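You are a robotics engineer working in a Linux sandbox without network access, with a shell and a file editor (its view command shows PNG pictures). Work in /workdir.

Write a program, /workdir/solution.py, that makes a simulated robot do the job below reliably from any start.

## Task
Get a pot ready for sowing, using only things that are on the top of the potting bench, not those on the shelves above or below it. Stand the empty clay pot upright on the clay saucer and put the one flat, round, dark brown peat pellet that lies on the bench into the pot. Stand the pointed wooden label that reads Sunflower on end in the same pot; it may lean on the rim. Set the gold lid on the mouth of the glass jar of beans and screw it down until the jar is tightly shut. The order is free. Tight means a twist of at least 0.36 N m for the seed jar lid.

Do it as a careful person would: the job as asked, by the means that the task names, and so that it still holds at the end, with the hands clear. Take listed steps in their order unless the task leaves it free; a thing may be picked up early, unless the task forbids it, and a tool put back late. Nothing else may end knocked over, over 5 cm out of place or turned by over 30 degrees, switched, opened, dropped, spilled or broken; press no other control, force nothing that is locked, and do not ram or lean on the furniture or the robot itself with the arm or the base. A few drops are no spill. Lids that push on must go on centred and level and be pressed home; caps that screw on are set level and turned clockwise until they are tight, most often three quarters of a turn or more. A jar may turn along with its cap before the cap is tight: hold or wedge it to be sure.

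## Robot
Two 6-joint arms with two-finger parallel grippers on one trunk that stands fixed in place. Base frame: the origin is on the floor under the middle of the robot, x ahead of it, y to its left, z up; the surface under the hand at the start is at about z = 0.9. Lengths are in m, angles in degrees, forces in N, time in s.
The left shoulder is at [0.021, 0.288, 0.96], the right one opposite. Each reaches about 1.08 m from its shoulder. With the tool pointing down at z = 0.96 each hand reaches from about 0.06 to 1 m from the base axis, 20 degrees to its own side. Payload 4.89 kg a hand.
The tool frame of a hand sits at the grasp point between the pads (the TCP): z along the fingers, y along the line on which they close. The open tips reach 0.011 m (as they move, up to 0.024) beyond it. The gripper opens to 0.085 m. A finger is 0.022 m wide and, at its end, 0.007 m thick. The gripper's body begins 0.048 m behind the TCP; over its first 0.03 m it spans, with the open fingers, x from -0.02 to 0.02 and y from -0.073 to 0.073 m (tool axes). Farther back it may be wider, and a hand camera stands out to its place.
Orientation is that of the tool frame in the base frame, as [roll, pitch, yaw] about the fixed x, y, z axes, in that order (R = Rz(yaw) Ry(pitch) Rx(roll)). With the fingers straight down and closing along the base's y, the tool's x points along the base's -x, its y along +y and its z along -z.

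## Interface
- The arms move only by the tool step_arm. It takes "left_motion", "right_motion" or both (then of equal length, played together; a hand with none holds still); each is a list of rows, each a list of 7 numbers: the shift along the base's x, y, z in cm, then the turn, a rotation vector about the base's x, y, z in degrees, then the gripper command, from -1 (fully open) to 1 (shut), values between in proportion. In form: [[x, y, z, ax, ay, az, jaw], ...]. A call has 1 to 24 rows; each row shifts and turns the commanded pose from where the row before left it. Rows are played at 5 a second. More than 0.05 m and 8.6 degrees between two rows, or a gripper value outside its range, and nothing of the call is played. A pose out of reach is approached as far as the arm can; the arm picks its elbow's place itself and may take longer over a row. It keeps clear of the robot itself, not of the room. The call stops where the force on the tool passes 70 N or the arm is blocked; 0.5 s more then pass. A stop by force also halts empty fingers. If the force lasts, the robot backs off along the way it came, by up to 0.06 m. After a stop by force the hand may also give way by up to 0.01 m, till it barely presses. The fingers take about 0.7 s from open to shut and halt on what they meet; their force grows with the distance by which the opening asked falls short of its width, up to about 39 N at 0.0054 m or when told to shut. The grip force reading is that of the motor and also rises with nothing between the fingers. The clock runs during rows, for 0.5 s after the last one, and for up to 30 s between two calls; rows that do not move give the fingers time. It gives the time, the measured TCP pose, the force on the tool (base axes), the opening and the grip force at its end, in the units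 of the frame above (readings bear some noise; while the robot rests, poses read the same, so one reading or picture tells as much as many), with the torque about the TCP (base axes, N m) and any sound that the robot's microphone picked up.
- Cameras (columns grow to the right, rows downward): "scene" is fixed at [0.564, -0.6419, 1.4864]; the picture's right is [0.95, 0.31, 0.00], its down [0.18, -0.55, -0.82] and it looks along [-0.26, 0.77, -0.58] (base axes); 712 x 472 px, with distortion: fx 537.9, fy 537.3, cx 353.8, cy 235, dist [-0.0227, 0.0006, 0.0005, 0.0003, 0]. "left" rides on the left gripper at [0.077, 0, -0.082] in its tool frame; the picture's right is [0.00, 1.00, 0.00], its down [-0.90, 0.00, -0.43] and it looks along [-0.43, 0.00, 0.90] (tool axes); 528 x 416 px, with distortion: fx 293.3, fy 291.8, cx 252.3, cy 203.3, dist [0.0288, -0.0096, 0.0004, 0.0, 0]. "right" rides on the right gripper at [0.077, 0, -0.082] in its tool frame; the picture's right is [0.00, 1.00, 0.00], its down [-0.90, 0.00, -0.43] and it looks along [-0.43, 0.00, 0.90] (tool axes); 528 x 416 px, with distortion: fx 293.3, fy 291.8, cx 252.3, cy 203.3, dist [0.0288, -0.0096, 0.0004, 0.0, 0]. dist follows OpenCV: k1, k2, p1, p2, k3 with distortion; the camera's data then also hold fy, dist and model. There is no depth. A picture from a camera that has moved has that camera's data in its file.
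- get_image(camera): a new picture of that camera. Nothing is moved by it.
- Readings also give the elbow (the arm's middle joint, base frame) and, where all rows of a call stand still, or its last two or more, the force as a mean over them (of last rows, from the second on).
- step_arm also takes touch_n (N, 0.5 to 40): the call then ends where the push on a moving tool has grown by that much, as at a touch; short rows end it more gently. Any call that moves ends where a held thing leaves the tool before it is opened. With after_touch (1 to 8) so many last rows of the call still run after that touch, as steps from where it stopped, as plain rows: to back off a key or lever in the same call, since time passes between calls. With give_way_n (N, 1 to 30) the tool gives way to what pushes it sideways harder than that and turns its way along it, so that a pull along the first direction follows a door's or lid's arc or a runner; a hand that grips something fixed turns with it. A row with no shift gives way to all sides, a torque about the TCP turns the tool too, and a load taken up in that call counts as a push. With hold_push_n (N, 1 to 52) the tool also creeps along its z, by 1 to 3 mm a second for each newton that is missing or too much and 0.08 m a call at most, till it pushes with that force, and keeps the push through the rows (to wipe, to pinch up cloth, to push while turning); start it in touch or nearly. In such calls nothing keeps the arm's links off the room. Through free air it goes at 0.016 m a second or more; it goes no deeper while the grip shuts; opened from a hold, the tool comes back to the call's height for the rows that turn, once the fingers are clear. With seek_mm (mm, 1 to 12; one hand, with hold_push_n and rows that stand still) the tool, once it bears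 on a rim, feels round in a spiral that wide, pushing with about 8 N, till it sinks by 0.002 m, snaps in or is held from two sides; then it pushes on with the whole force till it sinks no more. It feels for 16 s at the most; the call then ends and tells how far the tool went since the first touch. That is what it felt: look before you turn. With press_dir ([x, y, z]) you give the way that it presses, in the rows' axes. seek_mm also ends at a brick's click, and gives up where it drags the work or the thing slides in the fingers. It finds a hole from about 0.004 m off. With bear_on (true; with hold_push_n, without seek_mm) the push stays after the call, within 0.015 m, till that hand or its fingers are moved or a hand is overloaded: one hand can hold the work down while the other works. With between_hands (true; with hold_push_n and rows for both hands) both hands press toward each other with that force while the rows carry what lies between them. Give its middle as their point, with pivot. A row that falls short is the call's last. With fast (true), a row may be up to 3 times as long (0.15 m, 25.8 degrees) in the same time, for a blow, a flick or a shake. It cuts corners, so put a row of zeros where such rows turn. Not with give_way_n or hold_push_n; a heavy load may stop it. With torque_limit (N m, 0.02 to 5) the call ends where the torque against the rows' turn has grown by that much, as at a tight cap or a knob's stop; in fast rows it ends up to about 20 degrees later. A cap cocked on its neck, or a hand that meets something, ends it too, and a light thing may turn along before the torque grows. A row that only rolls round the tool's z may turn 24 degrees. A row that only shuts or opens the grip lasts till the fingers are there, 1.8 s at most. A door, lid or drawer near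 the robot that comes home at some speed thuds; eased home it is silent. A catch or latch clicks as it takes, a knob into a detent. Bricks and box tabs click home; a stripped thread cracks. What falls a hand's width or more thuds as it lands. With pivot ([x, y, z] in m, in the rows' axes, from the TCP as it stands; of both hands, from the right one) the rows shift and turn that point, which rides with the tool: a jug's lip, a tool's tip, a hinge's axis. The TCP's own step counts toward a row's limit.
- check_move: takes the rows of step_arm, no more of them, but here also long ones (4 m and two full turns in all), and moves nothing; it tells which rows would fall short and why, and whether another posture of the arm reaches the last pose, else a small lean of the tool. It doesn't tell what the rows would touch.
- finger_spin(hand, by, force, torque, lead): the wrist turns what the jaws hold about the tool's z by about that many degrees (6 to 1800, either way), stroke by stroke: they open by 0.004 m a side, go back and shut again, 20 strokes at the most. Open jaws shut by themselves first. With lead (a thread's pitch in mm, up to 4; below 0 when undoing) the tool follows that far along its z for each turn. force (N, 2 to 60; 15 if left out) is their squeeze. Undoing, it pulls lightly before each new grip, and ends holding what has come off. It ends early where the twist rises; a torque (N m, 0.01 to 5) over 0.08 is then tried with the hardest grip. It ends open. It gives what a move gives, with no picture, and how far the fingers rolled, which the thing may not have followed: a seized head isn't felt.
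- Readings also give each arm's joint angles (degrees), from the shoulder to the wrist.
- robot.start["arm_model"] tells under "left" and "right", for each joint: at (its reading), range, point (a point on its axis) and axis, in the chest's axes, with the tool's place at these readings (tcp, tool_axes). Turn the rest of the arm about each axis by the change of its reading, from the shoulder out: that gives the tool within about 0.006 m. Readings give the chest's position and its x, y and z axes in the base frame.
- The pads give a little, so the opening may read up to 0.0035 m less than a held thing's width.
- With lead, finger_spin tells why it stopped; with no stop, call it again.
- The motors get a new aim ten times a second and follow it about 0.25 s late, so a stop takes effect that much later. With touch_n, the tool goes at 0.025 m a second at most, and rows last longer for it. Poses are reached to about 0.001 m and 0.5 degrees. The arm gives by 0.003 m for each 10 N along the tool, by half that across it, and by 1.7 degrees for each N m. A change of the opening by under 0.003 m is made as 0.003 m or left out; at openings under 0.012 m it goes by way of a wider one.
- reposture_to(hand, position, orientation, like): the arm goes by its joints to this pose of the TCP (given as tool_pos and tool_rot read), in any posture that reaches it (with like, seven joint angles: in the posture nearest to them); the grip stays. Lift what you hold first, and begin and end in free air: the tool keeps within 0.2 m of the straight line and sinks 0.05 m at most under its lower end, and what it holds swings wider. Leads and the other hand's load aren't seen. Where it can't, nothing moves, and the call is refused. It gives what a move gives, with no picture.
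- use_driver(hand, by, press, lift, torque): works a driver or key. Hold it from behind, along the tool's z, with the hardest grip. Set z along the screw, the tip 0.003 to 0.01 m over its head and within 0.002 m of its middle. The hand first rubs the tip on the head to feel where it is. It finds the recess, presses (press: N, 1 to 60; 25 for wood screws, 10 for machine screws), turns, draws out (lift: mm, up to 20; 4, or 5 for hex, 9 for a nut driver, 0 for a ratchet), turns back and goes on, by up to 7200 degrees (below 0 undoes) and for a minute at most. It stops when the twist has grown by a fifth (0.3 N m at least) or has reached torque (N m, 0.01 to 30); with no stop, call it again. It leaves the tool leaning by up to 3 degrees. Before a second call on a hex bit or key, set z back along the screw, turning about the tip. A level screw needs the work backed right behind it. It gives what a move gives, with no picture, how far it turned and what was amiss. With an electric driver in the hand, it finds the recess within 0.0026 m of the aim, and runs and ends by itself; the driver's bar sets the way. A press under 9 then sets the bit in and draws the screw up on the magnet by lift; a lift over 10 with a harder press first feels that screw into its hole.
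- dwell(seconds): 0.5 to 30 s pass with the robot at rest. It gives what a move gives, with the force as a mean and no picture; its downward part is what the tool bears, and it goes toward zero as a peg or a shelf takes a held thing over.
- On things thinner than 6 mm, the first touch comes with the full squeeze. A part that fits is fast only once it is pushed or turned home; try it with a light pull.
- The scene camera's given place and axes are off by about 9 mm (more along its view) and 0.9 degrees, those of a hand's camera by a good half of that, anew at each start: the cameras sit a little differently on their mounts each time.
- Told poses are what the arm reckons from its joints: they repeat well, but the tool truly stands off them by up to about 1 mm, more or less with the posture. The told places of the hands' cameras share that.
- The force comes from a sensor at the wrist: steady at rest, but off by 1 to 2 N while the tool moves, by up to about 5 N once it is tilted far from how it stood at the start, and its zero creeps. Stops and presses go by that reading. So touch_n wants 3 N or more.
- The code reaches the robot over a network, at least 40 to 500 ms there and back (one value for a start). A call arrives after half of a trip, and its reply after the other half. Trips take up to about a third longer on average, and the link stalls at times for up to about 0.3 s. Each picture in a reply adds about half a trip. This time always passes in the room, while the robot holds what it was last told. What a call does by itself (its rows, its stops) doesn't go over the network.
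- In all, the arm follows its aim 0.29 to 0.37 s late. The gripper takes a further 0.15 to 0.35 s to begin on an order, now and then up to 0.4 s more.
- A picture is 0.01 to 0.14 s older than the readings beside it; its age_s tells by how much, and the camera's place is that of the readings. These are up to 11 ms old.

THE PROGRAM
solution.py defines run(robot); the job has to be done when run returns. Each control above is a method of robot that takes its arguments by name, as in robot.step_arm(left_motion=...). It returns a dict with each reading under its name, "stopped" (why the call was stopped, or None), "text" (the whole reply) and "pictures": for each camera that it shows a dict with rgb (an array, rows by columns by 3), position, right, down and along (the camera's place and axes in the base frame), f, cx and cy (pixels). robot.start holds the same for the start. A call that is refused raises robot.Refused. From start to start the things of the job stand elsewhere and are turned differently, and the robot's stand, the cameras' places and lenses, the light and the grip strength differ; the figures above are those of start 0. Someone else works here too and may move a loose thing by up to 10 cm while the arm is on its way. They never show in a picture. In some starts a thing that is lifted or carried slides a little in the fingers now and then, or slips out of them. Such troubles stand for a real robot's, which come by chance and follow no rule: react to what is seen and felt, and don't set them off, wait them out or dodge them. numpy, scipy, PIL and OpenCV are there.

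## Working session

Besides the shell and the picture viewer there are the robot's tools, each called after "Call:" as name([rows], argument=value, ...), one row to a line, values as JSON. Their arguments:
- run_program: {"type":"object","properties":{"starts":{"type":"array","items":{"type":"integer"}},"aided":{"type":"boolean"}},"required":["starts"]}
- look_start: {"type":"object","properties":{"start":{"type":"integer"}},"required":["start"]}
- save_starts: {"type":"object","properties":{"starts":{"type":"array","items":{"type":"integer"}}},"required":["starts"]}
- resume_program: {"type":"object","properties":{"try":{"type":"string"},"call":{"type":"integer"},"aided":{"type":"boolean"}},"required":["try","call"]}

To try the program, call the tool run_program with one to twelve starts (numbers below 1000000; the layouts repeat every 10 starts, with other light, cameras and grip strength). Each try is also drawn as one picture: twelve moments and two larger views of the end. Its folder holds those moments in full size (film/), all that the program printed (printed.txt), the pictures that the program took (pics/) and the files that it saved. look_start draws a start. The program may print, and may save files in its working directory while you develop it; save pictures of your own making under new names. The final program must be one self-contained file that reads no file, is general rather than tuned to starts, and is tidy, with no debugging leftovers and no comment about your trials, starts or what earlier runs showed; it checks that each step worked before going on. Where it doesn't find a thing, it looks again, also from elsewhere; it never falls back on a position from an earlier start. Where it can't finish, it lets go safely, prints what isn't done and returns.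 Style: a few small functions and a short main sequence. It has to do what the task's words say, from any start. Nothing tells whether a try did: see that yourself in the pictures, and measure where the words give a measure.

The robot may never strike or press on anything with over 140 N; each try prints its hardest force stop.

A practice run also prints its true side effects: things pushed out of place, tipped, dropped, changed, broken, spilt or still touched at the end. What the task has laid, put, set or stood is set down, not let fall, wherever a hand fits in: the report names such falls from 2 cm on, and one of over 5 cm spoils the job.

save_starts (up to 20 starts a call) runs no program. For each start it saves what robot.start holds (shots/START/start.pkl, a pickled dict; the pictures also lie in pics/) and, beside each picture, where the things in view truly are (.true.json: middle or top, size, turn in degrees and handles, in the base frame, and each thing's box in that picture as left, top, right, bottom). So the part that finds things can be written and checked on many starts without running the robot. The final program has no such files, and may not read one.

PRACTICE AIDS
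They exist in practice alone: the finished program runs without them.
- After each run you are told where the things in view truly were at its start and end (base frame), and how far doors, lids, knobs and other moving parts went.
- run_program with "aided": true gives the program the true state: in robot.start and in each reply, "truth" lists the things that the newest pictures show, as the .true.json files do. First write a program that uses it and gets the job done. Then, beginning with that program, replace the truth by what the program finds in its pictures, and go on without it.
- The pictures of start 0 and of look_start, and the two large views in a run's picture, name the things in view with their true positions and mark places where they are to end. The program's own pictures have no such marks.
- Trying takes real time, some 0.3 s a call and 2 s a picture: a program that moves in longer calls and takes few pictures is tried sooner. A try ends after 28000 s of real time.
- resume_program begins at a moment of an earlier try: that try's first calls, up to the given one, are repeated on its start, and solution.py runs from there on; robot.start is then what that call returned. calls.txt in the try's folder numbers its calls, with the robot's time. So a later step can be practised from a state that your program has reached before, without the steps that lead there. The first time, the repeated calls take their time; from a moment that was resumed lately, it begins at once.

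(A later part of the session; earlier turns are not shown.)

```bash
cd /workdir && cat src/15_find.py src/20_arm.py
```

```text
# ---------------------------------------------------------------- finding things

def top_of(name):
    return RINGS[name][-1][1] if name in RINGS else 0.003


def radius_of(name):
    return max(radius for radius, _ in RINGS[name]) if name in RINGS else LABEL_WIDTH / 2


def body(name, place):
    """Points whose hull is a thing that stands or lies at a place (x, y, z of the foot, yaw)."""
    if name == "label":
        end, side = LABEL_LENGTH / 2, LABEL_WIDTH / 2
        corners = np.array([(end, 0), (end - LABEL_POINT, side), (-end, side), (-end, -side), (end - LABEL_POINT, -side)])
        return place[:3] + top_of(name) * UP + corners @ heading(place[3] + np.array([0.0, 90.0]))
    circle = heading(np.arange(0.0, 360.0, 5.0))
    return np.vstack([place[:3] + radius * circle + height * UP for radius, height in RINGS[name]])


def solve(misfit, start, tolerance):
    """Parameters near start that make the misfits small; those well over the tolerance count for little."""
    values = np.array(start, float)
    for slacks in ((6, 4, 3, 2, 1.5, 1), (1, 1, 1, 1)):
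        errors, step = misfit(values), np.zeros(len(values))
        slopes = np.stack([(misfit(values + 0.1 * unit) - errors) / 0.1 for unit in np.eye(len(values))], 1)
        for slack in slacks:
            weighted = slopes.T / (1 + ((errors + slopes @ step) / (slack * tolerance))**2)
            step = -np.linalg.solve(weighted @ slopes, weighted @ errors)
        values += step
    return values


def hull(view, points):
    """The corners of the hull of points in a picture, and the lengths and directions of the sides after them."""
    corners = cv2.convexHull(view.project(points).astype(np.float32))[:, 0].astype(float)
    sides = np.roll(corners, -1, 0) - corners
    lengths = np.linalg.norm(sides, axis=1) + 1e-9
    return corners, lengths, sides / lengths[:, None]


def outline(view, points):
    """Evenly spread pixels round the hull of points, and the outward normals there."""
    corners, lengths, along = hull(view, points)
    ends = np.cumsum(lengths)
    at = (np.arange(OUTLINE_POINTS) + 0.5) / OUTLINE_POINTS * ends[-1]
    k = np.searchsorted(ends, at)
    return corners[k] + along[k] * (at - ends[k] + lengths[k])[:, None], along[k, ::-1] * [1, -1]


class Edges:
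    """The steps in a picture's likeness to a thing that lie within reach (pixels) of its expected outline."""

    def __init__(self, view, likeness, points, reach):
        self.view = view
        pixels, normals = outline(view, points)
        offsets = np.arange(-reach - 2, reach + 2.1, 0.5)
        across = pixels[:, None] + offsets[:, None] * normals[:, None]
        seen = pick(view.hidden, across, 1.0).max(1) < 0.01
        profiles = pick(likeness, across)
        falls = (profiles[:, :-8] + profiles[:, 2:-6] - profiles[:, 6:-2] - profiles[:, 8:]) / 2
        offsets = offsets[4:-4]
        peak = (falls * (1 - 0.4 * (offsets / reach)**2)).argmax(1)
        strength = falls[np.arange(len(falls)), peak]
        weights = np.maximum(falls - 0.5 * strength[:, None], 1e-9) * (np.abs(offsets - offsets[peak, None]) <= 2.5)
        found = seen & (strength > 0.2)
        self.pixels = (pixels + normals * (weights @ offsets / weights.sum(1))[:, None])[found]
        shares = 1 / np.sum(normals @ normals.T > 0.95, 1)          # each side counts alike, however short it is
        self.seen = seen @ shares / shares.sum()
        self.shares = shares[found] / max(seen @ shares, 1e-6)

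    def misfit(self, points):
        """How far (pixels) each step lies outside the outline of points."""
        corners, _, along = hull(self.view, points)
        normals = along[:, ::-1] * [1, -1]
        return (self.pixels @ normals.T - np.sum(corners * normals, 1)).max(1)


def between_ends(view, place):
    """A label's place, shifted along it and perhaps turned round, so that its blunt end and its point match."""
    across, shifts, best = np.linspace(-0.007, 0.007, 8), np.arange(-0.04, 0.04, 0.001), (-np.inf, place)
    for yaw in (place[3], place[3] + 180):
        ahead, aside = heading(yaw + np.array([0.0, 90.0]))
        steps = []
        for end, depth in ((-LABEL_LENGTH / 2, -0.002), (LABEL_LENGTH / 2 - np.abs(across) * 2 * LABEL_POINT / LABEL_WIDTH, 0.003)):
            rim = place[:3] + top_of("label") * UP + (shifts[:, None] + end + 0 * across)[..., None] * ahead + across[:, None] * aside
            step = view.sample(view.light, rim - depth * ahead) - view.sample(view.light, rim + depth * ahead)
            steps.append(np.percentile(step, 30, axis=1))
        score = np.minimum(*(ndimage.maximum_filter1d(step, 7) for step in steps)) + 0.1 * sum(steps)
        if score.max() > best[0]:
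            best = score.max(), np.r_[place[:3] + shifts[score.argmax()] * ahead, yaw]
    return best[1]


class Sighting:
    """A thing's outline fitted to a picture; fit and seen are the shares of it that match and that show."""

    def __init__(self, view, name, guess):
        self.view, self.name, self.place, self.fit, self.seen = view, name, np.array(guess, float), 0.0, 0.0
        if name == "beans":
            self.fit, self.seen = 1.0, view.sees(body(name, guess)[None]).mean()
            return
        likeness = view.likeness(name)
        if name in ("pot", "saucer", "stack", "lid"):
            likeness = likeness * np.exp(view.light)       # so weighted, shadows do not shift a colour's edge
        change = np.zeros(4)
        for reach in (11, 7, 3):
            if name == "label" and reach == 7:
                self.place, change[3] = between_ends(view, self.place), 0.0
            change[:3] = 0.0
            self.edges = Edges(view, likeness, self.shape(change), reach)
            if len(self.edges.pixels) < 15:
                return
            change = solve(self.misfit, change, reach / 5)
            change = np.clip(change, -15, 15)
            self.place += [change[0] / 1000, change[1] / 1000, 0.0, change[2]]
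        size = np.ptp(view.project(body(name, self.place)), axis=0).min()
        leeway = 200 / size + (2.5 if view.hand.calibrated else 8.0)
        misfit = self.edges.misfit(self.shape([0, 0, 0, np.clip(change[3], -leeway, leeway)]))
        self.fit, self.seen = self.edges.shares @ (np.abs(misfit) < 1.0 + 0.006 * size), self.edges.seen

    def shape(self, change):
        """The thing's points, shifted (mm), turned (degrees) and enlarged (per cent)."""
        points = body(self.name, self.place + [change[0] / 1000, change[1] / 1000, 0.0, change[2]])
        return points + (points - points.mean(0)) * change[3] / 100

    def misfit(self, change):
        return np.r_[self.edges.misfit(self.shape(change)), change * [0.01, 0.01, 0.01, 0.1]]

    def convincing(self):
        """Whether the outline fits and the colours inside and round it are those of the thing."""
        view, (least_fit, least_seen, *limits) = self.view, LOOKS[self.name]
        if self.fit < least_fit or self.seen < least_seen:
            return False
        pixels, normals = outline(view, body(self.name, self.place))
        middle = pixels.mean(0)
        maps = np.dstack([view.red, view.yellow, view.light, view.hidden])
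        inside = middle + (pixels - middle) * np.array([0.15, 0.35, 0.55, 0.75])[:, None, None]
        grain = np.median(np.abs(pick(view.light - cv2.GaussianBlur(view.light, (0, 0), 2), inside)))
        face, around = (pick(maps, at, 1.0) for at in (inside, pixels + normals * np.array([5, 7])[:, None, None]))
        face, around = face[face[..., 3] < 0.01], around[around[..., 3] < 0.01]
        if min(len(face), len(around)) < 20:
            return False
        red, yellow, light, _ = np.median(face, axis=0)
        measures = (red, yellow, light - np.median(around[:, 2]), np.ptp(np.percentile(face[:, 2], [10, 90])), grain,
                    np.mean(np.abs(around[:, :2]).max(1) < 0.15))
        self.measures = measures
        return all(low <= value <= high for value, (low, high) in zip(measures, limits))


def stencils(name, cell):
    """Masks of a thing's face and of its surroundings as seen from above, with the yaw that they stand for."""
    x, y = np.mgrid[-0.07:0.0701:cell, -0.07:0.0701:cell]
    if name != "label":
        beyond = np.hypot(x, y) - RINGS[name][-1][0]
        yield beyond < -0.002, (beyond > 0.003) & (beyond < 0.012), 0.0
        return
    for yaw in range(0, 180, 6):
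        along, across = np.abs(np.tensordot(heading(yaw + np.array([0.0, 90.0]))[:, :2], [x, y], 1))
        beyond = np.maximum(along - LABEL_LENGTH / 2, across - LABEL_WIDTH / 2)
        yield beyond < -0.001, (beyond > 0.001) & (beyond < 0.007), yaw


def candidates(view, name, area, foot):
    """The few places in an area where a picture is most like a thing."""
    cell = 0.0025
    points = plane(np.add(area, [-0.07, 0.07, -0.07, 0.07]), cell, foot + top_of(name))
    seen = view.sees(points).astype(np.float32)
    likeness = view.sample(view.likeness(name), points)
    if name in ("label", "pellet"):
        seen *= view.sample(np.maximum(np.abs(view.red), np.abs(view.yellow)), points) < 0.22
    elif name == "beans":
        likeness = np.minimum(likeness, view.sample(-view.light / 0.5, points)).clip(0, 0.8)
    scores, yaws = [], []
    for *masks, yaw in stencils(name, cell):
        shares = [cv2.filter2D(seen, -1, mask / mask.sum()) for mask in masks]
        face, around = (cv2.filter2D(np.minimum(likeness, 1.2) * seen, -1, mask / mask.sum()) / (share + 0.02) for mask, share in zip(masks, shares))
        scores.append((face - around) * (shares[0] > 0.6) * (shares[1] > 0.4))
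        yaws.append(yaw)
    score, yaw = np.max(scores, 0), np.array(yaws)[np.argmax(scores, 0)]
    peaks = (score == ndimage.maximum_filter(score, 15)) & (score > 0.3)
    peaks &= (points[..., :2] > area[::2]).all(-1) & (points[..., :2] < area[1::2]).all(-1)
    order = np.argsort(-score[peaks])[:10 if name == "label" else 5]
    return [np.array([x, y, foot, angle]) for (x, y, _), angle in zip(points[peaks][order], yaw[peaks][order])]


def find(view, name, area=WORK_AREA, foot=BENCH):
    """The best sighting of a thing in an area of a picture, or None."""
    sightings = [Sighting(view, name, guess) for guess in candidates(view, name, area, foot)]
    return max((s for s in sightings if s.convincing()), key=lambda s: s.fit * s.seen, default=None)


def fit_mount(sightings):
    """The camera's mount that makes sightings of one thing from several sides agree, and the misfit (pixels) left."""
    name, place = sightings[0].name, np.mean([s.place for s in sightings], 0)
    place[3] = sightings[0].place[3]
    units = np.array([0.001] * 3 + [0.003] * 3)

    def misfit(values):
        points = body(name, place + [values[6] / 1000, values[7] / 1000, 0.0, values[8]])
        for sighting in sightings:
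            sighting.view.aim(values[:6] * units)
        errors = [s.edges.misfit(points) - values[9] for s in sightings]
        return np.concatenate(errors + [values * ([0.1] * 3 + [0.25] * 3 + [0.01] * 3 + [1.0])])

    values = solve(misfit, solve(misfit, np.zeros(10), 5.0), 0.8)
    return values[:6] * units, np.median(np.abs(misfit(values)))

# ---------------------------------------------------------------- arm model

def tool_axes(poses):
    """Rotation matrices (columns: the tool's x, y, z) of poses."""
    ahead, tilt = heading(poses[..., 3]), np.radians(poses[..., 4:5])
    y, z = np.cross(UP, ahead), ahead * np.sin(tilt) - UP * np.cos(tilt)
    return np.stack([np.cross(y, z), y, z], -1)


def tip_reach(opening):
    """How far the fingertips reach beyond the TCP."""
    return np.interp(opening, [0.018, 0.03, 0.04, 0.058, 0.07, 0.085], [0.0243, 0.0237, 0.0225, 0.0192, 0.0161, 0.0106])


def hand_balls(opening):
    """The gripper, its camera and the wrist as balls (x, y, z, radius) in the tool frame."""
    half, tip = opening / 2, tip_reach(opening)
    balls = [(0, 0, -0.075, 0.025), (-0.044, 0, -0.107, 0.022), (0.083, 0, -0.094, 0.019)]
    balls += [(0, 0, z, 0.041) for z in (-0.125, -0.16, -0.2, -0.235, -0.261)]
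    for s in (-1, 1):
        balls += [(x, s * (half + 0.005), z, 0.006) for x in (-0.006, 0.006) for z in (tip - 0.006, tip - 0.022)]
        balls += [(0, s * (half + 0.013), -0.038, 0.019), (0, s * 0.05, -0.058, 0.021), (0, s * 0.048, -0.082, 0.021)]
    return np.array(balls)


def arm_balls(sign, poses, tool_balls):
    """Centres and radii of balls that cover an arm at poses, and how far (m) its joints are from their limits."""
    axes = tool_axes(poses)
    shoulder = np.array([0.06, 0.42 * sign, 0.96])
    wrist = poses[..., :3] - 0.242 * axes[..., 2]
    out = wrist - shoulder
    offset = np.arcsin(np.clip(0.134 / np.hypot(out[..., 0], out[..., 1]), -1, 1))
    radial = heading(np.degrees(np.arctan2(out[..., 1], out[..., 0]) + sign * offset))
    inward = sign * np.cross(radial, UP)
    link = sign * np.cross(inward, axes[..., 2])
    bend = np.linalg.norm(link, axis=-1)
    link = link / bend[..., None]
    knuckle = wrist - 0.1 * link
    forearm_end = knuckle - 0.127 * inward
    far, high = np.sum((forearm_end - shoulder) * radial, -1), forearm_end[..., 2] - shoulder[2]
    span = np.hypot(far, high)
    lift = np.arctan2(high, far) + np.arccos(np.clip((span**2 + 0.425**2 - 0.392**2) / (0.85 * span), -1, 1))
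    elbow = shoulder + 0.425 * (np.cos(lift)[..., None] * radial + np.sin(lift)[..., None] * UP)
    roll = np.arccos(np.clip(-np.sum(axes[..., 0] * link, -1), -1, 1))
    slack = np.min([0.808 - span, span - 0.2, far - 0.1, (bend - 0.3) / 4, (np.radians(168) - roll) / 2], axis=0)
    upper = 0.138 * inward
    tubes = [(wrist, knuckle, 2, 0.045), (knuckle, forearm_end, 3, 0.048), (forearm_end, elbow, 7, 0.046),
             (elbow, elbow + upper, 2, 0.064), (elbow + upper, shoulder + upper, 5, 0.062)]
    links = np.stack([a + (b - a) * (i + 1) / n for a, b, n, _ in tubes for i in range(n)], -2)
    hand = poses[..., None, :3] + np.einsum("...ij,kj->...ki", axes, tool_balls[:, :3])
    radii = np.r_[tool_balls[:, 3], [r for _, _, n, r in tubes for _ in range(n)]]
    return np.concatenate([hand, links], -2), radii, slack


def between(waypoints, count):
    """Poses spread along the straight pieces through waypoints (..., n, 5), count to a piece."""
    share = np.linspace(0, 1, count + 1)[1:, None]
    starts, ends = waypoints[..., :-1, None, :], waypoints[..., 1:, None, :]
    return (starts + (ends - starts) * share).reshape(*waypoints.shape[:-2], -1, 5)


class Hand:
    """One arm: its readings, its straight moves and its camera."""

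    def __init__(self, robot, side):
        self.robot, self.side, self.sign = robot, side, 1 if side == "left" else -1
        self.reply = robot.start
        self.asked_place, self.asked_turn, self.asked_width = self.read("tool_pos"), self.turn, OPEN
        self.holds = None                  # the name of what it carries
        self.origin = None                 # the pose at which it took that
        self.load = np.zeros((0, 4))       # balls that cover what it holds, in the tool frame
        self.mount = np.zeros(6)           # correction of the camera's place and turn, in its own axes
        self.calibrated = False
        self.wood = None                   # the bench's colour as this camera shows it

    def read(self, name):
        return np.array(self.reply[f"{self.side}_{name}"])

    @property
    def width(self):
        return float(self.read("grip_width"))

    @property
    def turn(self):
        return Rotation.from_euler("xyz", self.read("tool_rot"), degrees=True)

    @property
    def pose(self):
        _, y, z = self.turn.as_matrix().T
        yaw = np.degrees(np.arctan2(-y[0], y[1]))
        return self.unwound([*self.read("tool_pos"), yaw, np.degrees(np.arctan2(z @ heading(yaw), -z[2]))])

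    def middle_yaw(self, point):
        """The yaw at which the wrist, over a point, is midway between its stops."""
        dx, dy = point[..., 0] - 0.06, point[..., 1] - 0.42 * self.sign
        return np.degrees(np.arctan2(dy, dx) + self.sign * np.arcsin(np.clip(0.134 / np.hypot(dx, dy), -1, 1)))

    def unwound(self, pose):
        """The pose with its yaw counted so that turning to it does not cross the wrist's stop."""
        pose = np.array(pose, float)
        pose[..., 3] = self.middle_yaw(pose) + wrap(pose[..., 3] - self.middle_yaw(pose))
        return pose

    def grips(self):
        return self.width > GRIPS[self.holds].narrowest

    def balls(self, poses, opening=None):
        opening = self.width if opening is None else opening
        return arm_balls(self.sign, poses, np.vstack([hand_balls(opening), self.load]))

    def play(self, steps, **options):
        """Play rows (shift in m, turn in degrees). Returns why the robot stopped early, or None."""
        jaw = float(np.clip(1 - 2 * self.asked_width / OPEN, -1, 1))
        rows = [[*(100 * float(v) for v in step[:3]), *map(float, step[3:]), jaw] for step in steps]
        for first in range(0, len(rows), 24):
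            self.reply = self.robot.step_arm(**{f"{self.side}_motion": rows[first:first + 24]}, **options)
            if self.reply["stopped"] or "hold_push_n" in options:
                self.asked_place, self.asked_turn = self.read("tool_pos"), self.turn
                return self.reply["stopped"]
        for step in np.array(steps, float):
            self.asked_place, self.asked_turn = self.asked_place + step[:3], Rotation.from_rotvec(step[3:], degrees=True) * self.asked_turn
        return None

    def move(self, goal, pace=0.03, **options):
        """Go straight to a pose by at most pace (m) a row."""
        start, goal = np.r_[self.asked_place, self.pose[3:]], self.unwound(goal)
        change = goal - start
        count = int(max(np.linalg.norm(change[:3]) / pace, np.linalg.norm(change[3:]) / 6.5)) + 1
        poses = np.vstack([start, between(np.array([start, goal]), count)])
        turns = Rotation.concatenate([self.asked_turn, Rotation.from_matrix(tool_axes(poses[1:]))])
        spins = (turns[1:] * turns[:-1].inv()).as_rotvec(degrees=True)
        return self.play(np.hstack([np.diff(poses[:, :3], axis=0), spins]), **options)

    def glide(self, goal, pace=0.03):
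        """A move that must not meet anything."""
        stopped = self.move(goal, pace)
        if stopped:
            raise Setback(stopped)
        if np.linalg.norm(self.read("tool_pos") - self.asked_place) > 0.0025:
            self.asked_place, self.asked_turn = self.read("tool_pos"), self.turn

    def feel(self, goal, pace=0.002, force=4.0):
        """Go slowly towards a pose. Returns whether the tool touched something on the way."""
        return bool(self.move(goal, pace, touch_n=force))

    def grip(self, width):
        if width != self.asked_width:
            self.asked_width = width
            self.play(np.zeros((1, 6)))
        return self.width


def shifted(poses, offsets):
    poses = np.array(poses, float)
    poses[..., :3] += offsets
    return poses
```

```bash
cd /workdir && cat src/30_room.py src/35_look.py
```

```text
# ---------------------------------------------------------------- keeping clear

class Room:
    """Both hands and what is known of the bench: the things of the job and the clutter round them."""

    def __init__(self, robot):
        self.left, self.right = Hand(robot, "left"), Hand(robot, "right")
        self.places = {}                               # name -> [x, y, z of the foot, yaw] of what no hand holds
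        self.clutter = np.ones(GRID_SHAPE)             # distance from each cell to other things on the bench
        self.mapped = False
        self.settled = set()                           # the things that are where the job wants them
        self.lost = set(THINGS)                        # those that have to be searched for
        self.setbacks = 0
        self.random = np.random.default_rng(0)

    def other(self, hand):
        return self.right if hand is self.left else self.left

    def map_clutter(self, views):
        """Clutter is what stands on the bench, is no thing of the job and shows bare wood in none of the views."""
        cells = GRID_ORIGIN + (np.moveaxis(np.indices(GRID_SHAPE), 0, -1) + 0.5) * GRID_CELL
        rows = cells.reshape(GRID_SHAPE[0], -1, 3)
        shown, bare = np.zeros((2, *rows.shape[:2]), bool)
        for view in views:
            wood = (np.maximum(np.abs(view.red), np.abs(view.yellow)) < 0.1) & (view.light > -1.0)
            seen = view.sees(rows)
            shown |= seen
            bare |= seen & (view.sample(cv2.erode(wood.astype(np.float32), np.ones((7, 7))), rows) > 0.99)
        solid = (shown & ~bare).reshape(GRID_SHAPE) & (cells[..., 0] > 0.38)
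        for name, place in self.places.items():
            solid &= np.hypot(cells[..., 0] - place[0], cells[..., 1] - place[1]) > radius_of(name) + 0.02
        solid = np.logical_and.accumulate(ndimage.binary_opening(solid, np.ones((2, 2, 1))), axis=2)
        solid[..., 9:] |= ndimage.binary_dilation(solid[..., 9:], np.ones((7, 7, 1)))      # tall things may overhang
        self.clutter = ndimage.distance_transform_edt(~solid, GRID_CELL) - GRID_CELL / 2
        self.mapped = True

    def from_things(self, points, ignore):
        """Distance of points from the things of the job, taken as upright cylinders."""
        x, y, z = np.moveaxis(points, -1, 0)
        nearest = np.ones(x.shape)
        for name, place in self.places.items():
            radius, top = radius_of(name), place[2] + top_of(name)
            if name == "label" and place[2] > BENCH:
                radius, top = 0.055, place[2] + LABEL_LENGTH
            if name not in ignore:
                nearest = np.minimum(nearest, past_corner(np.hypot(x - place[0], y - place[1]) - radius, z - top))
        return nearest

    def clearance(self, hand, poses, ignore=(), opening=None, other=None):
        """Least distance (m) of an arm at poses from the sure obstacles, and its nearness to the roughly known clutter."""
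        centres, radii, slack = hand.balls(poses, opening)
        x, y, z = np.moveaxis(centres, -1, 0)
        room = np.min([past_corner(SHELF_Z - z, SHELF_X - x) + 0.008, 0.89 - x, 0.66 - np.abs(y) + np.maximum(0.25 - x, 0),
                       z - BENCH + 0.015 * (radii < 0.015) + np.maximum(0.2 - x, 0), self.from_things(centres, ignore)], axis=0)
        if "arm" not in ignore:
            others, sizes, _ = other or self.other(hand).balls(self.other(hand).pose)
            apart = cdist(centres.reshape(-1, 3), others) - sizes * np.where(sizes > 0.042, 1.25, 1.0)
            room = np.minimum(room, apart.min(1).reshape(room.shape))
        cells = np.moveaxis((centres - GRID_ORIGIN) / GRID_CELL - 0.5, -1, 0)
        clutter = ndimage.map_coordinates(self.clutter, cells, order=1, mode="nearest") + np.maximum(cells[2] - GRID_SHAPE[2], 0) * GRID_CELL
        nearness = np.clip(1 - (clutter - radii) / 0.015, 0, 3) * np.interp(z - radii, [0.95, 1.0], [0.6, 0.08])
        return np.minimum((room - radii).min(-1), slack + 0.008), nearness.max(-1)

    def risk(self, hand, poses, **conditions):
        """0 for poses with room to spare, about 1 at a touch, and over 10 beyond."""
        sure, nearness = self.clearance(hand, poses, **conditions)
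        return np.maximum(1 - sure / 0.015, 0)**2 + nearness + 10.0 * (sure < 0)

    def choose(self, costs, what):
        """The index of the lowest cost. After setbacks chance has a say, so that a new try differs from the last."""
        if costs.min() >= 10:
            raise Setback(f"no room to {what}")
        return np.argmin(costs + self.random.random(len(costs)) * min(0.1 * self.setbacks, 0.4))

    def route(self, hand, goal, ignore):
        """Waypoints of a clear way to a pose: straight, or bent at two points found by a random search."""
        start, goal = hand.pose, hand.unwound(goal)
        count = int(max(np.linalg.norm((goal - start)[:3]) / 0.04, np.abs(goal - start)[3:].max() / 18, 6))
        best = start + (goal - start) * np.linspace(0, 1, 4)[:, None]
        ends = self.risk(hand, np.array([start, goal]), ignore=ignore)
        if self.risk(hand, between(best, count), ignore=ignore).max() <= ends.max() + 0.02 < 1:
            return [goal]
        for spread in (1.0, 1.0, 0.6, 0.4, 0.25, 0.15, 0.08):
            ways = np.repeat(best[None], 100, 0)
            noise = self.random.normal(size=(99, 2, 5)) * (self.random.random((99, 2, 5)) < 0.6)
            ways[1:, 1:3] += noise * spread * [0.12, 0.12, 0.05, 45, 25]
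            ways[..., 4] = np.clip(ways[..., 4], *sorted((start[4], goal[4])))
            ways[:, 1:3] = hand.unwound(ways[:, 1:3])
            poses = between(ways, count)
            pieces = np.linalg.norm(np.diff(ways, axis=1) * [1, 1, 1, 0.001, 0.002], axis=-1)
            risks = self.risk(hand, poses, ignore=ignore)
            height = 20 * (poses[..., 2] - BENCH) * (hand.holds is not None)          # what is held is carried low
            best = ways[((np.repeat(pieces / count, count, 1) * (1 + 20 * risks + height)).sum(1) + risks.max(1)).argmin()]
        sure = self.clearance(hand, np.vstack([start, between(best, 2 * count)]), ignore=ignore)[0]
        if sure.min() < min(sure[0], 0) - 0.001:
            raise Setback(f"no clear way for the {hand.side} hand")
        return best[1:]

    def go(self, hand, goal, ignore=()):
        for waypoint in self.route(hand, goal, ignore):
            hand.glide(waypoint, 0.025 if hand.holds else 0.045)

    def park(self, hand):
        spot = np.array([0.34, 0.40 * hand.sign, 1.16, 0.0, 0.0])
        if np.linalg.norm(hand.pose[:3] - spot[:3]) > 0.02:
            self.go(hand, spot)


def past_corner(a, b):
    """Distance from a square corner for a point that lies a and b outside its two faces."""
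    return np.where((a > 0) & (b > 0), np.hypot(a, b), np.maximum(a, b))


def poses_at(point, yaws, tilt=0.0, ahead=0.0):
    """Poses of the given yaws whose TCP lies so far ahead of a point."""
    yaws = np.asarray(yaws, float)
    return np.column_stack([point[:3] + ahead * heading(yaws), yaws, np.full(len(yaws), tilt)])


def at_height(poses, z):
    poses = np.array(poses, float)
    poses[..., 2] = z
    return poses


# ---------------------------------------------------------------- looking

def look(room, hand):
    balls = []
    for arm, margin in ((hand, 0.005), (room.other(hand), 0.0)):
        centres, radii, _ = arm.balls(arm.pose)
        balls += zip(centres, radii + margin)
    return View(hand.robot.get_image(camera=hand.side)["pictures"][hand.side], hand, balls)


def around(place, reach=0.135):
    return np.clip(np.repeat(place[:2], 2) + np.array([-1, 1, -1, 1]) * reach, np.repeat(WORK_AREA[::2], 2), np.repeat(WORK_AREA[1::2], 2))


def spot(view, name, area=WORK_AREA):
    """A sighting that tells at least roughly where a thing is, or None."""
    sighting = None if name == "jar" else find(view, name, area)
    return sighting or (find(view, ROUGHLY[name], area) if name in ROUGHLY else None)


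def search(room, names):
    """Look over the bench from above for things, in each round from other spots. The first round maps the clutter too."""
    best, views, first = {}, [], not room.mapped
    for scatter in (0.0, 0.0, 1.0, 1.0, 1.0, 1.0):
        hand = room.right if len(views) % 8 else room.left
        room.park(room.other(hand))
        for x, y in SURVEY_SPOTS:
            pose = np.array([x, y * hand.sign, 1.17, 0.0, 0.0]) + room.random.uniform(-1, 1, 5) * [0.02, 0.07, 0.03, 50, 0] * scatter
            room.go(hand, pose)
            views.append(look(room, hand))
            for name in names:
                sighting = spot(views[-1], name)
                worth = sighting.fit * sighting.seen / np.linalg.norm(views[-1].eye - sighting.place[:3]) if sighting else 0.0
                if worth > best.get(name, 0.0):
                    best[name], room.places[name] = worth, at_height(sighting.place, POT_FOOT if sighting.name == "stack" else BENCH)
                    room.lost -= {name}
        if first and len(views) == 8:
            room.map_clutter(views)
        if room.mapped and len(best) == len(names):
            return


def notice(room, view, name):
    """Sight a thing near its last place, and note any other loose thing in the picture that has been moved."""
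    for other, place in list(room.places.items()):
        if other != name and other not in room.settled:
            sighting = spot(view, other, around(place))
            if sighting and gap(sighting.place, place) > 0.02:
                room.places[other] = sighting.place
    place = room.places[name]
    sighting = find(view, name, around(place), place[2])
    rough = sighting or spot(view, name, around(place))
    if rough:
        room.places[name] = at_height(rough.place, place[2])
    return sighting


def awkwardness(room, hand, poses, name):
    """A small cost for turning the wrist far, and for having another thing between the camera and this one."""
    sight = at_height(poses[:, :3] - 0.04 * heading(poses[:, 3]), room.places[name][2] + 0.06)
    turning = np.abs(hand.unwound(poses)[:, 3] - hand.pose[3])
    return turning / 1500 + 0.3 * np.clip(1 - room.from_things(sight, (name, *RESTS_ON.get(name, ()))) / 0.025, 0, 1)


def locate(room, hand, name, stance=FROM_BEHIND, z=HOVER, yaws=YAWS):
    """Look at a thing from close by until it is where the hand expected it; after a miss, from higher up and another side."""
    missed, lost = [], False
    for _ in range(7):
        place = room.places[name]
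        poses = poses_at(at_height(place, z), yaws, *stance)
        if lost:
            poses = np.vstack([poses_at(at_height(place, height), YAWS, ahead=0.02) for height in (HOVER, HOVER + 0.08)])
        costs = room.risk(hand, poses) + awkwardness(room, hand, poses, name) + 3 * (1.2 - poses[:, 2]) * lost
        costs += sum(0.4 * np.maximum(1 - np.abs(wrap(poses[:, 3] - yaw)) / 70, 0) for yaw in missed)
        room.go(hand, poses[room.choose(costs, f"look at the {name}")])
        sighting = notice(room, look(room, hand), name)
        if sighting and not lost and gap(sighting.place, place) < (0.005 if stance == FROM_ABOVE else 0.012):
            return sighting
        lost = room.places[name] is place
        missed += [hand.pose[3]] * (not sighting)
    room.lost |= {name}
    raise Setback(f"the {name} is not to be seen")


def calibrate(room, hand, names):
    """Find how a camera truly sits on its hand, from views of one thing from several sides and heights."""
    names = [name for name in names if name not in room.lost]
    if not names:
        raise Setback(f"nothing to set the {hand.side} camera by")
    name, sightings = names[room.setbacks % len(names)], []
    room.park(room.other(hand))
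    for turn, z, ahead in ((0, HOVER, 0.0), (0, 0.965, 0.0), (-100, HOVER, 0.0), (100, HOVER, 0.0), (50, HOVER, 0.04)) * 2:
        place = room.places[name]
        poses = poses_at(at_height(place, z), YAWS, ahead=ahead)
        costs = room.risk(hand, poses) + np.abs(wrap(YAWS - hand.middle_yaw(place) - turn)) / 100
        if costs.min() > 3:
            continue
        room.go(hand, poses[costs.argmin()])
        sighting = notice(room, look(room, hand), name)
        if sighting:
            sightings = sightings * (gap(sighting.place, place) < 0.03) + [sighting]
        if len(sightings) >= 5:
            mount, misfit = fit_mount(sightings)
            if misfit < 0.6:
                hand.mount, hand.calibrated = mount, True
                return
    raise Setback(f"the {hand.side} camera could not be set by the {name}")
```

```bash
cd /workdir && cat src/40_handle.py src/45_pot.py src/50_jar.py src/90_main.py; cat exp/debug.py; cat lg.sh
```

```text
# ---------------------------------------------------------------- taking and leaving

def grasps_of(name, place):
    """Poses at which the fingers lie round a thing; a label is taken by its edges, with its point towards the camera."""
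    point = place[:3] + GRIPS[name].height * UP
    if name == "label":
        return poses_at(point - LABEL_GRIP * heading(place[3]), place[3] + 180 + np.arange(-14, 15, 2))
    return poses_at(point, YAWS)


def grasp_costs(room, hand, name, **conditions):
    grasps = grasps_of(name, room.places[name])
    ways = np.stack([grasps, at_height(grasps, (grasps[0, 2] + HOVER) / 2), at_height(grasps, HOVER)])
    costs = room.risk(hand, ways, ignore=(name, *RESTS_ON.get(name, ()), *conditions.pop("ignore", ())), opening=GRIPS[name].opening, **conditions).max(0)
    return grasps, costs + (name == "label") * np.abs(wrap(grasps[:, 3] - room.places[name][3] - 180)) / 25


def better_hand(room, name):
    """The hand that has more room to take a thing and to bring it to the saucer."""
    over = poses_at(at_height(room.places["saucer"], HOVER), YAWS)
    hands = (room.right, room.left)
    costs = [grasp_costs(room, hand, name, ignore=("arm",))[1].min() + room.risk(hand, over, ignore=("arm",)).min() + 0.5 * (hand is room.left) for hand in hands]
    hand = hands[room.choose(np.array(costs), f"take the {name}")]
    room.park(room.other(hand))
    return hand


def close_on(room, hand, name):
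    """Shut the fingers round a thing, which they must then feel."""
    grip = GRIPS[name]
    hand.grip(grip.narrowest - 0.005)
    hand.holds, hand.load, hand.origin = name, np.array(grip.balls), hand.pose
    room.places.pop(name, None)
    check_hold(hand)


def check_hold(hand):
    if not hand.grips():
        raise Setback(f"the {hand.holds} is not in the hand")


def reach_for(room, hand, name):
    """Bring the open fingers round a thing, looking at it again on the way down."""
    hand.grip(OPEN)
    foot = room.places[name][2]
    for z in (HOVER, min(foot + GRIPS[name].height + 0.04, HOVER)):
        locate(room, hand, name, FROM_ABOVE if foot > BENCH else FROM_BEHIND, z)
    grasps, costs = grasp_costs(room, hand, name)
    grasp = grasps[room.choose(costs + awkwardness(room, hand, grasps, name), f"take the {name}")]
    hand.grip(GRIPS[name].opening)
    room.go(hand, shifted(grasp, 0.028 * UP))
    if name == "label":                    # so thin that the fingertips have to brush the bench
        hand.glide(shifted(grasp, 0.005 * UP))
        hand.feel(shifted(grasp, -0.004 * UP), 0.001)
    elif hand.feel(grasp, 0.004):
        raise Setback(f"the fingers met something on their way to the {name}")


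def lift(hand, height):
    hand.glide(shifted(hand.pose, height * UP), 0.008)
    check_hold(hand)


def release(room, hand, place, opening):
    hand.grip(opening)
    room.places[hand.holds] = np.array(place, float)
    hand.holds, hand.load = None, np.zeros((0, 4))


def withdraw(hand):
    """Back the empty fingers out of whatever they are round or in."""
    pose = hand.pose
    if pose[4] > 20:
        hand.move(shifted(pose, -0.07 * heading(pose[3]) + 0.004 * UP), 0.015)
    elif pose[2] < HOVER - 0.002:
        hand.move(at_height(pose, HOVER), 0.015)
    hand.grip(OPEN)


def let_go(room, hand):
    """After a setback: put back what the hand still holds, and leave it open and clear."""
    if hand.holds and hand.grips():
        with suppress(Setback):
            if hand.pose[4] < 20 and hand.pose[2] < HOVER:
                hand.move(at_height(hand.pose, HOVER if gap(hand.pose, hand.origin) > 0.01 else hand.pose[2]), 0.008)
            room.go(hand, shifted(hand.origin, 0.022 * UP), ignore=RESTS_ON.get(hand.holds, ()))
        if hand.grips():
            hand.feel(at_height(hand.pose, hand.origin[2] - 0.005), 0.004)
    if hand.holds:
        release(room, hand, [*hand.pose[:2], BENCH, hand.pose[3] + 180], GRIPS[hand.holds].opening)
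    elif hand.width > hand.asked_width + 0.002:
        hand.grip(min(hand.width + 0.02, OPEN))
    withdraw(hand)


# ---------------------------------------------------------------- the pot

def square_grip(room, hand):
    """The pot grips like a hexagon: turn the fingers round it until they lie on two opposite flats."""
    for side in (1, -2, 0):
        close_on(room, hand, "pot")
        width, pose = hand.width, hand.pose
        if width < 0.0715 or not side:
            return
        release(room, hand, [*pose[:2], pose[2] - GRIPS["pot"].height, 0.0], OPEN)
        if side == 1:
            off_flat = np.copysign(30 - np.degrees(np.arccos(min(width / 0.08, 1.0))), hand.middle_yaw(pose) - pose[3])
        hand.glide(pose + [0, 0, 0, side * off_flat, 0])


def check_stack(room, hand):
    """Check that the pot stands in the middle of the saucer: its rim shows from above, the saucer's from the side."""
    room.settled -= {"pot"}
    pot = locate(room, hand, "pot", FROM_ABOVE).place
    poses = poses_at(at_height(pot, HOVER + 0.01), YAWS, ahead=-0.02)
    for _ in range(3):
        k = room.choose(room.risk(hand, poses, ignore=("label",)) + awkwardness(room, hand, poses, "pot"), "look at the saucer")
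        room.go(hand, poses[k], ignore=("label",))
        view = look(room, hand)
        view.hide(body("pot", pot))
        saucer = Sighting(view, "saucer", [*pot[:2], BENCH, 0.0])
        if saucer.fit > 0.6 and saucer.seen > 0.2 and gap(saucer.place, pot) < 0.011:
            room.places["saucer"] = saucer.place
            room.settled |= {"pot", "saucer"}
            return
        poses = poses[np.abs(wrap(poses[:, 3] - poses[k, 3])) > 45]
    room.settled -= {"saucer"}
    raise Setback("the pot does not stand in the middle of the saucer")


def look_into_pot(room, hand):
    """A sighting straight down into the pot, which has to be still on the saucer."""
    top = locate(room, hand, "pot", FROM_ABOVE)
    if gap(top.place, room.places["saucer"]) > 0.012:
        room.settled -= {"pot", "saucer"}
        raise Setback("the pot is no longer where it was stood")
    return top


def stand_pot(room):
    hand = better_hand(room, "pot")
    reach_for(room, hand, "pot")
    square_grip(room, hand)
    lift(hand, 0.028)
    over = poses_at(at_height(room.places["saucer"], hand.pose[2]), YAWS)
    yaws = YAWS[room.risk(hand, over, ignore=("saucer",)) < 5]
    saucer = locate(room, hand, "saucer", (0.0, 0.04), hand.pose[2], yaws if len(yaws) else YAWS).place
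    goal = np.r_[saucer[:2], POT_FOOT + GRIPS["pot"].height, hand.pose[3], 0.0]
    room.go(hand, at_height(goal, hand.pose[2]), ignore=("saucer",))
    touched = hand.feel(shifted(goal, -0.008 * UP))
    check_hold(hand)
    if not touched:
        raise Setback("the pot did not come to rest")
    release(room, hand, [*hand.pose[:2], POT_FOOT, 0.0], OPEN)
    withdraw(hand)
    check_stack(room, hand)


def inside(top, z, radius):
    """Redness and brightness on a level disc in the pot, from a sighting straight down into it."""
    points = at_height(top.place[:3], z) + np.linspace(0.2, 1, 8)[:, None, None] * radius * heading(YAWS)
    return top.view.sample(top.view.red, points), top.view.sample(top.view.light, points)


def drop_pellet(room):
    hand = better_hand(room, "pellet")
    reach_for(room, hand, "pellet")
    close_on(room, hand, "pellet")
    lift(hand, 0.02)
    pot = look_into_pot(room, hand).place
    overs = poses_at(at_height(pot, HOVER), YAWS)
    costs = room.risk(hand, np.stack([overs, at_height(overs, IN_POT_Z)]), ignore=("pot", "saucer")).max(0)
    over = overs[room.choose(costs + awkwardness(room, hand, overs, "pot"), "put the pellet into the pot")]
    room.go(hand, over)
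    hand.feel(at_height(over, IN_POT_Z), 0.004, 3.0)
    check_hold(hand)
    if hand.pose[2] > IN_POT_Z + 0.003:
        raise Setback("the pellet does not go into the pot")
    release(room, hand, [*pot[:2], POT_FLOOR, 0.0], 0.046)
    withdraw(hand)
    room.settled |= {"pellet"}
    top = look_into_pot(room, hand)


def stand_label(room):
    hand = better_hand(room, "label")
    pot = look_into_pot(room, hand).place
    ends = poses_at(at_height(pot, POT_FLOOR + top_of("pellet")), YAWS, LABEL_TILT)
    ends[:, :3] -= tool_axes(ends) @ LABEL_TIP
    ways = np.stack([ends, shifted(ends, 0.075 * UP), shifted(ends, -0.07 * heading(YAWS))])
    reach_for(room, hand, "label")
    close_on(room, hand, "label")
    lift(hand, 0.02)
    costs = room.risk(hand, ways, ignore=("pot", "saucer", "pellet")).max(0) + (wrap(YAWS - hand.middle_yaw(pot)) / 200)**2
    end = ends[room.choose(costs + awkwardness(room, hand, ends, "pot"), "stand the label in the pot")]
    room.go(hand, shifted(end, 0.078 * UP))
    hand.feel(shifted(end, -0.004 * UP), 0.004, 3.0)
    if hand.pose[2] > end[2] + 0.02:
        check_hold(hand)
        raise Setback("the label does not go into the pot")
    release(room, hand, [*pot[:2], POT_FLOOR + top_of("pellet"), end[3]], 0.04)
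    withdraw(hand)
    room.settled |= {"label"}
    top = look_into_pot(room, hand)


# ---------------------------------------------------------------- the jar

def plan_screwing(room):
    """The hand that turns the lid, its yaw at the start of each stroke, and the other hand's pose round the jar."""
    jar, plans = room.places["jar"], []
    turns = np.stack([poses_at(at_height(jar, z), YAWS) for z in (SEATED_Z - PITCH, HOVER)])
    looks = poses_at(at_height(jar, HOVER), YAWS, *FROM_ABOVE)
    holds = np.vstack([poses_at(at_height(jar, z), YAWS, tilt, -0.01) for tilt, z in JAR_HOLDS])
    ways = np.stack([shifted(holds, -back * heading(holds[:, 3])) for back in (0.0, 0.035, 0.07)])
    for turner in (room.left, room.right):
        holder = room.other(turner)
        costs = room.risk(holder, ways, ignore=("arm", "jar"), opening=OPEN).max(0) + 0.3 * (turner is room.right)
        costs += (wrap(holds[:, 3] - holder.middle_yaw(jar)) / 250)**2
        for k in np.argsort(costs)[:30]:
            held = holder.balls(holds[k], 0.058)
            risks = room.risk(turner, turns, ignore=("jar", "lid"), opening=0.068, other=held).max(0)
            strokes = np.max([np.roll(risks, back) for back in range(STROKE // 10 + 1)], axis=0)
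            besides = grasp_costs(room, turner, "lid", other=held)[1].min() + room.risk(turner, looks, other=held).min()
            plans.append((costs[k] + strokes.min() + besides, turner, YAWS[strokes.argmin()], holds[k]))
    return plans[room.choose(np.array([plan[0] for plan in plans]), "hold the jar")][1:]


def hold_jar(room, holder, hold):
    """Take the jar from the side while the other hand watches from above. Returns where the jar then stands."""
    watcher, planned = room.other(holder), room.places["jar"]
    looks = poses_at(at_height(planned, HOVER), YAWS, *FROM_ABOVE)
    costs = np.max([room.risk(watcher, looks, other=holder.balls(shifted(hold, -back * heading(hold[3])))) for back in (0.0, 0.07)], axis=0)
    post = looks[room.choose(costs + awkwardness(room, watcher, looks, "jar"), "watch the jar")]
    room.go(watcher, post)
    room.go(holder, shifted(hold, -0.07 * heading(hold[3])))
    sighting = notice(room, look(room, watcher), "jar")
    if not sighting or gap(sighting.place, planned) > 0.008:
        raise Setback("the jar is not where it was")
    if holder.feel(shifted(hold, sighting.place[:3] - planned[:3]), 0.005, 5.0):
        raise Setback("the fingers met something on their way round the jar")
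    if not 0.054 < holder.grip(0.048) < 0.063:
        raise Setback("the jar is not in the hand")
    held = Sighting(look(room, watcher), "jar", sighting.place)
    if held.fit > 0.7 and held.seen > 0.3 and gap(held.place, sighting.place) < 0.004:
        room.places["jar"] = held.place
    return room.places["jar"]


def seat_lid(room, hand, seat):
    """Lower the lid over the jar's mouth, feeling round for it if the lid comes to lie on the rim."""
    hand.feel(shifted(seat, -0.005 * UP), 0.001)
    if hand.pose[2] > SEATED_Z + 0.003 and hand.grips():
        hand.play(np.zeros((5, 6)), hold_push_n=8, seek_mm=5)
    check_hold(hand)
    if abs(hand.pose[2] - SEATED_Z) > 0.003:
        raise Setback("the lid does not sit on the jar")
    release(room, hand, [*hand.pose[:2], SEATED_Z - GRIPS["lid"].height, 0.0], 0.068)


def screw_down(hand, idle_force, idle_torque):
    """Turn the lid clockwise, stroke by stroke, until it resists with more than the twist that counts as tight."""
    hand.glide(at_height(hand.pose, SEATED_Z))
    for _ in range(8):
        hand.grip(0.0)
        turned = twist = 0.0
        while turned < STROKE and twist < TIGHT:
            step = min(STROKE - turned, np.clip((TIGHT - twist) / 0.04, 2.0, 12.0))
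            aside = 0.0002 * (hand.read("contact_force") - idle_force)[:2]          # giving way finds the jar's axis
            hand.play([[*aside, -step / 360 * PITCH, 0, 0, 0], [0, 0, 0, 0, 0, -step], np.zeros(6), np.zeros(6)])
            turned, twist = turned + step, hand.read("ft_torque")[2] - idle_torque
        hand.grip(0.068)
        if twist >= TIGHT:
            return
        hand.play([[0, 0, 0, 0, 0, turned / 6]] * 6)
    raise Setback("the lid does not take hold on the jar")


def shut_jar(room):
    turner = plan_screwing(room)[0]
    room.park(room.other(turner))
    locate(room, turner, "jar", FROM_ABOVE)
    turner, yaw, hold = plan_screwing(room)
    holder = room.other(turner)
    if gap(holder.pose, hold) < 0.15:
        room.park(holder)
    seat = np.r_[hold_jar(room, holder, hold)[:2], SEATED_Z, yaw, 0.0]
    reach_for(room, turner, "lid")
    close_on(room, turner, "lid")
    lift(turner, 0.02)
    room.go(turner, at_height(seat, HOVER))
    idle = turner.read("contact_force"), turner.read("ft_torque")[2]
    seat_lid(room, turner, seat)
    screw_down(turner, *idle)
    withdraw(turner)
    holder.grip(OPEN)
    withdraw(holder)
    room.settled |= {"lid", "jar"}


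# ---------------------------------------------------------------- the job

# The thing that each step puts in its place, the step, what else it needs, and what has to be in place before it.
STEPS = (
    ("lid", shut_jar, ("jar",), ()),
    ("pot", stand_pot, ("saucer",), ()),
    ("pellet", drop_pellet, ("pot",), ("pot",)),
    ("label", stand_label, ("pot",), ("pot",)),
)


def attempt(room, step, names):
    """Do one step: find what it needs first, and leave both hands empty and clear if it goes wrong."""
    try:
        if room.lost.intersection(names):
            search(room, sorted(room.lost))
        for name in room.lost.intersection(names):
            raise Setback(f"the {name} was not found")
        for hand, targets in ((room.right, ("label", "saucer", "pellet")), (room.left, ("lid", "saucer", "pellet"))):
            if not hand.calibrated:
                calibrate(room, hand, targets)
        step(room)
    except Setback as setback:
        print(f"Setback: {setback}")
        room.setbacks += 1
        for hand in sorted((room.left, room.right), key=lambda hand: hand.pose[4]):
            let_go(room, hand)


def run(robot):
    room = Room(robot)
    for name, step, needs, after in STEPS * 1:
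        for _ in range(2):
            if name not in room.settled and room.settled.issuperset(after):
                attempt(room, step, (name, *needs))
    for hand in (room.left, room.right):
        with suppress(Setback):
            room.park(hand)
    undone = [name for name, *_ in STEPS if name not in room.settled]
    print(f"Not in place: {', '.join(undone)}." if undone else "Done.")


# ---- development only
import pickle, time, traceback
_N = {'clay pot': 'pot', 'clay saucer': 'saucer', 'peat pellet': 'pellet', 'plant label': 'label', 'seed jar': 'jar', 'seed jar lid': 'lid'}
_T, _LOG, _SHOTS, _ST = {}, [], [], {'n': 0, 'depth': 0, 'room': None}
np.set_printoptions(precision=4, suppress=True, linewidth=220)
def _log(*a): _LOG.append('  ' * _ST['depth'] + ' '.join(str(v) for v in a))
def _truth(r):
    for t in r.get('truth', []):
        if t['name'] in _N and 0.8 < t['centre'][2] < 1.3 and abs(t['centre'][1]) < 0.65:
            n = _N[t['name']]; new = (*t['centre'][:2], t['foot_top_z'][0], t['yaw'], t['tilt'])
            if n in _T and new != _T[n]: _log('   *', n, new)
            _T[n] = new
class _Proxy:
    def __init__(s, robot): s.r, s.start, s.Refused = robot, robot.start, robot.Refused; _truth(robot.start)
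    def step_arm(s, **k):
        r = s.r.step_arm(**k); _ST['n'] += 1
        side = 'left' if 'left_motion' in k else 'right'; rows = k[side + '_motion']
        extra = [l[:150] for l in r['text'].split('\n') if 'heard' in l or 'since the first' in l or 'short' in l]
        h = Hand(s, side); h.reply = r
        c = _ST.get(side); c = (np.array(s.start[side + '_tool_pos']) if c is None else c) + np.sum(rows, 0)[:3] / 100
        dev = (1000 * (h.pose[:3] - c)).round(1); _ST[side] = h.pose[:3] if r['stopped'] or len(k) > 2 else c
        _log(f"#{_ST['n']} t{r['t']:.0f} {side[0]} n{len(rows)}", {a: b for a, b in k.items() if 'motion' not in a} or '', h.pose[:3], h.pose[3:].round(1), 'w', r[side + '_grip_width'], 'F', r[side + '_contact_force'], 'Tz', r[side + '_ft_torque'][2], (r['stopped'] or '')[:130], *extra)
        _truth(r); return r
    def get_image(s, **k):
        r = s.r.get_image(**k); _ST['n'] += 1; _log(f"#{_ST['n']} image {len(_SHOTS)}"); _truth(r)
        h = getattr(_ST['room'], k['camera']); p = dict(r['pictures'][h.side]); p['rgb'] = cv2.imencode('.png', p['rgb'])[1]
        _SHOTS.append(dict(side=h.side, pos=h.read('tool_pos'), rot=h.read('tool_rot'), width=h.width, load=h.load, other=(lambda o: (o.read('tool_pos'), o.read('tool_rot'), o.width))(_ST['room'].other(h)), mount=h.mount, pic=p, truth=dict(_T), places=dict(_ST['room'].places), tag=_ST.get('tag')))
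        return r
def _trace(name):
    f = globals()[name]
    def g(*a, **k):
        _log('>', name, *[v for v in a if isinstance(v, (str, tuple, list))]); _ST['depth'] += 1; old = _ST.get('tag'); _ST['tag'] = name + ':' + ','.join(v for v in a if isinstance(v, str))
        try:
            out = f(*a, **k)
            if isinstance(out, Sighting):
                t = _T.get(out.name)
                _log('= seen', out.name, out.place, f'fit {out.fit:.2f} seen {out.seen:.2f}', 'err', None if t is None else (1000 * (out.place[:2] - t[:2])).round(1))
            elif name in ('screw_down', 'plan_screwing'): _log('=', out)
            elif name == 'search': _log('=', a[0].places)
            elif name == 'calibrate': _log('=', a[1].mount)
            return out
        except Setback as e:
            _log('! Setback', e); raise
        finally: _ST['depth'] -= 1; _ST['tag'] = old
    globals()[name] = g
for _n in 'search notice locate calibrate reach_for close_on release let_go square_grip check_stack look_into_pot stand_pot drop_pellet stand_label plan_screwing hold_jar seat_lid screw_down shut_jar'.split():
    if _n in globals(): _trace(_n)
STEPS = tuple((s[0], globals()[[n for n in ('shut_jar', 'stand_pot', 'drop_pellet', 'stand_label') if n == s[1].__name__][0]], *s[2:]) for s in STEPS)
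_init = Room.__init__
def _init2(s, robot): _init(s, robot); _ST['room'] = s
Room.__init__ = _init2
_run = run
def run(robot):
    t0 = time.time()
    try: _run(_Proxy(robot))
    except Exception: print(traceback.format_exc()[-900:])
    finally:
        open('log.txt', 'w').write('\n'.join(_LOG)); pickle.dump(_SHOTS, open('shots.pkl', 'wb'))
        print('calls', _ST['n'], 'pics', len(_SHOTS), 'real', round(time.time() - t0), 'cpu', round(time.process_time()))
#!/bin/sh
# lg.sh run from-pattern to-pattern [max]
awk -v a="$2" -v b="$3" '!on && $0~a {on=1; print; next} on && $0~b {print; exit} on {print}' runs/$1/log.txt | sed 's/^ *//; s/stopped in row \([0-9]*\) ([a-z]* hand): the force on the tool changed.*/TOUCH\1/; s/np.float64//g; s/  */ /g; s/\[ /[/g; s/ \]/]/g' | cut -c1-${W:-150} | head -${4:-80}
```

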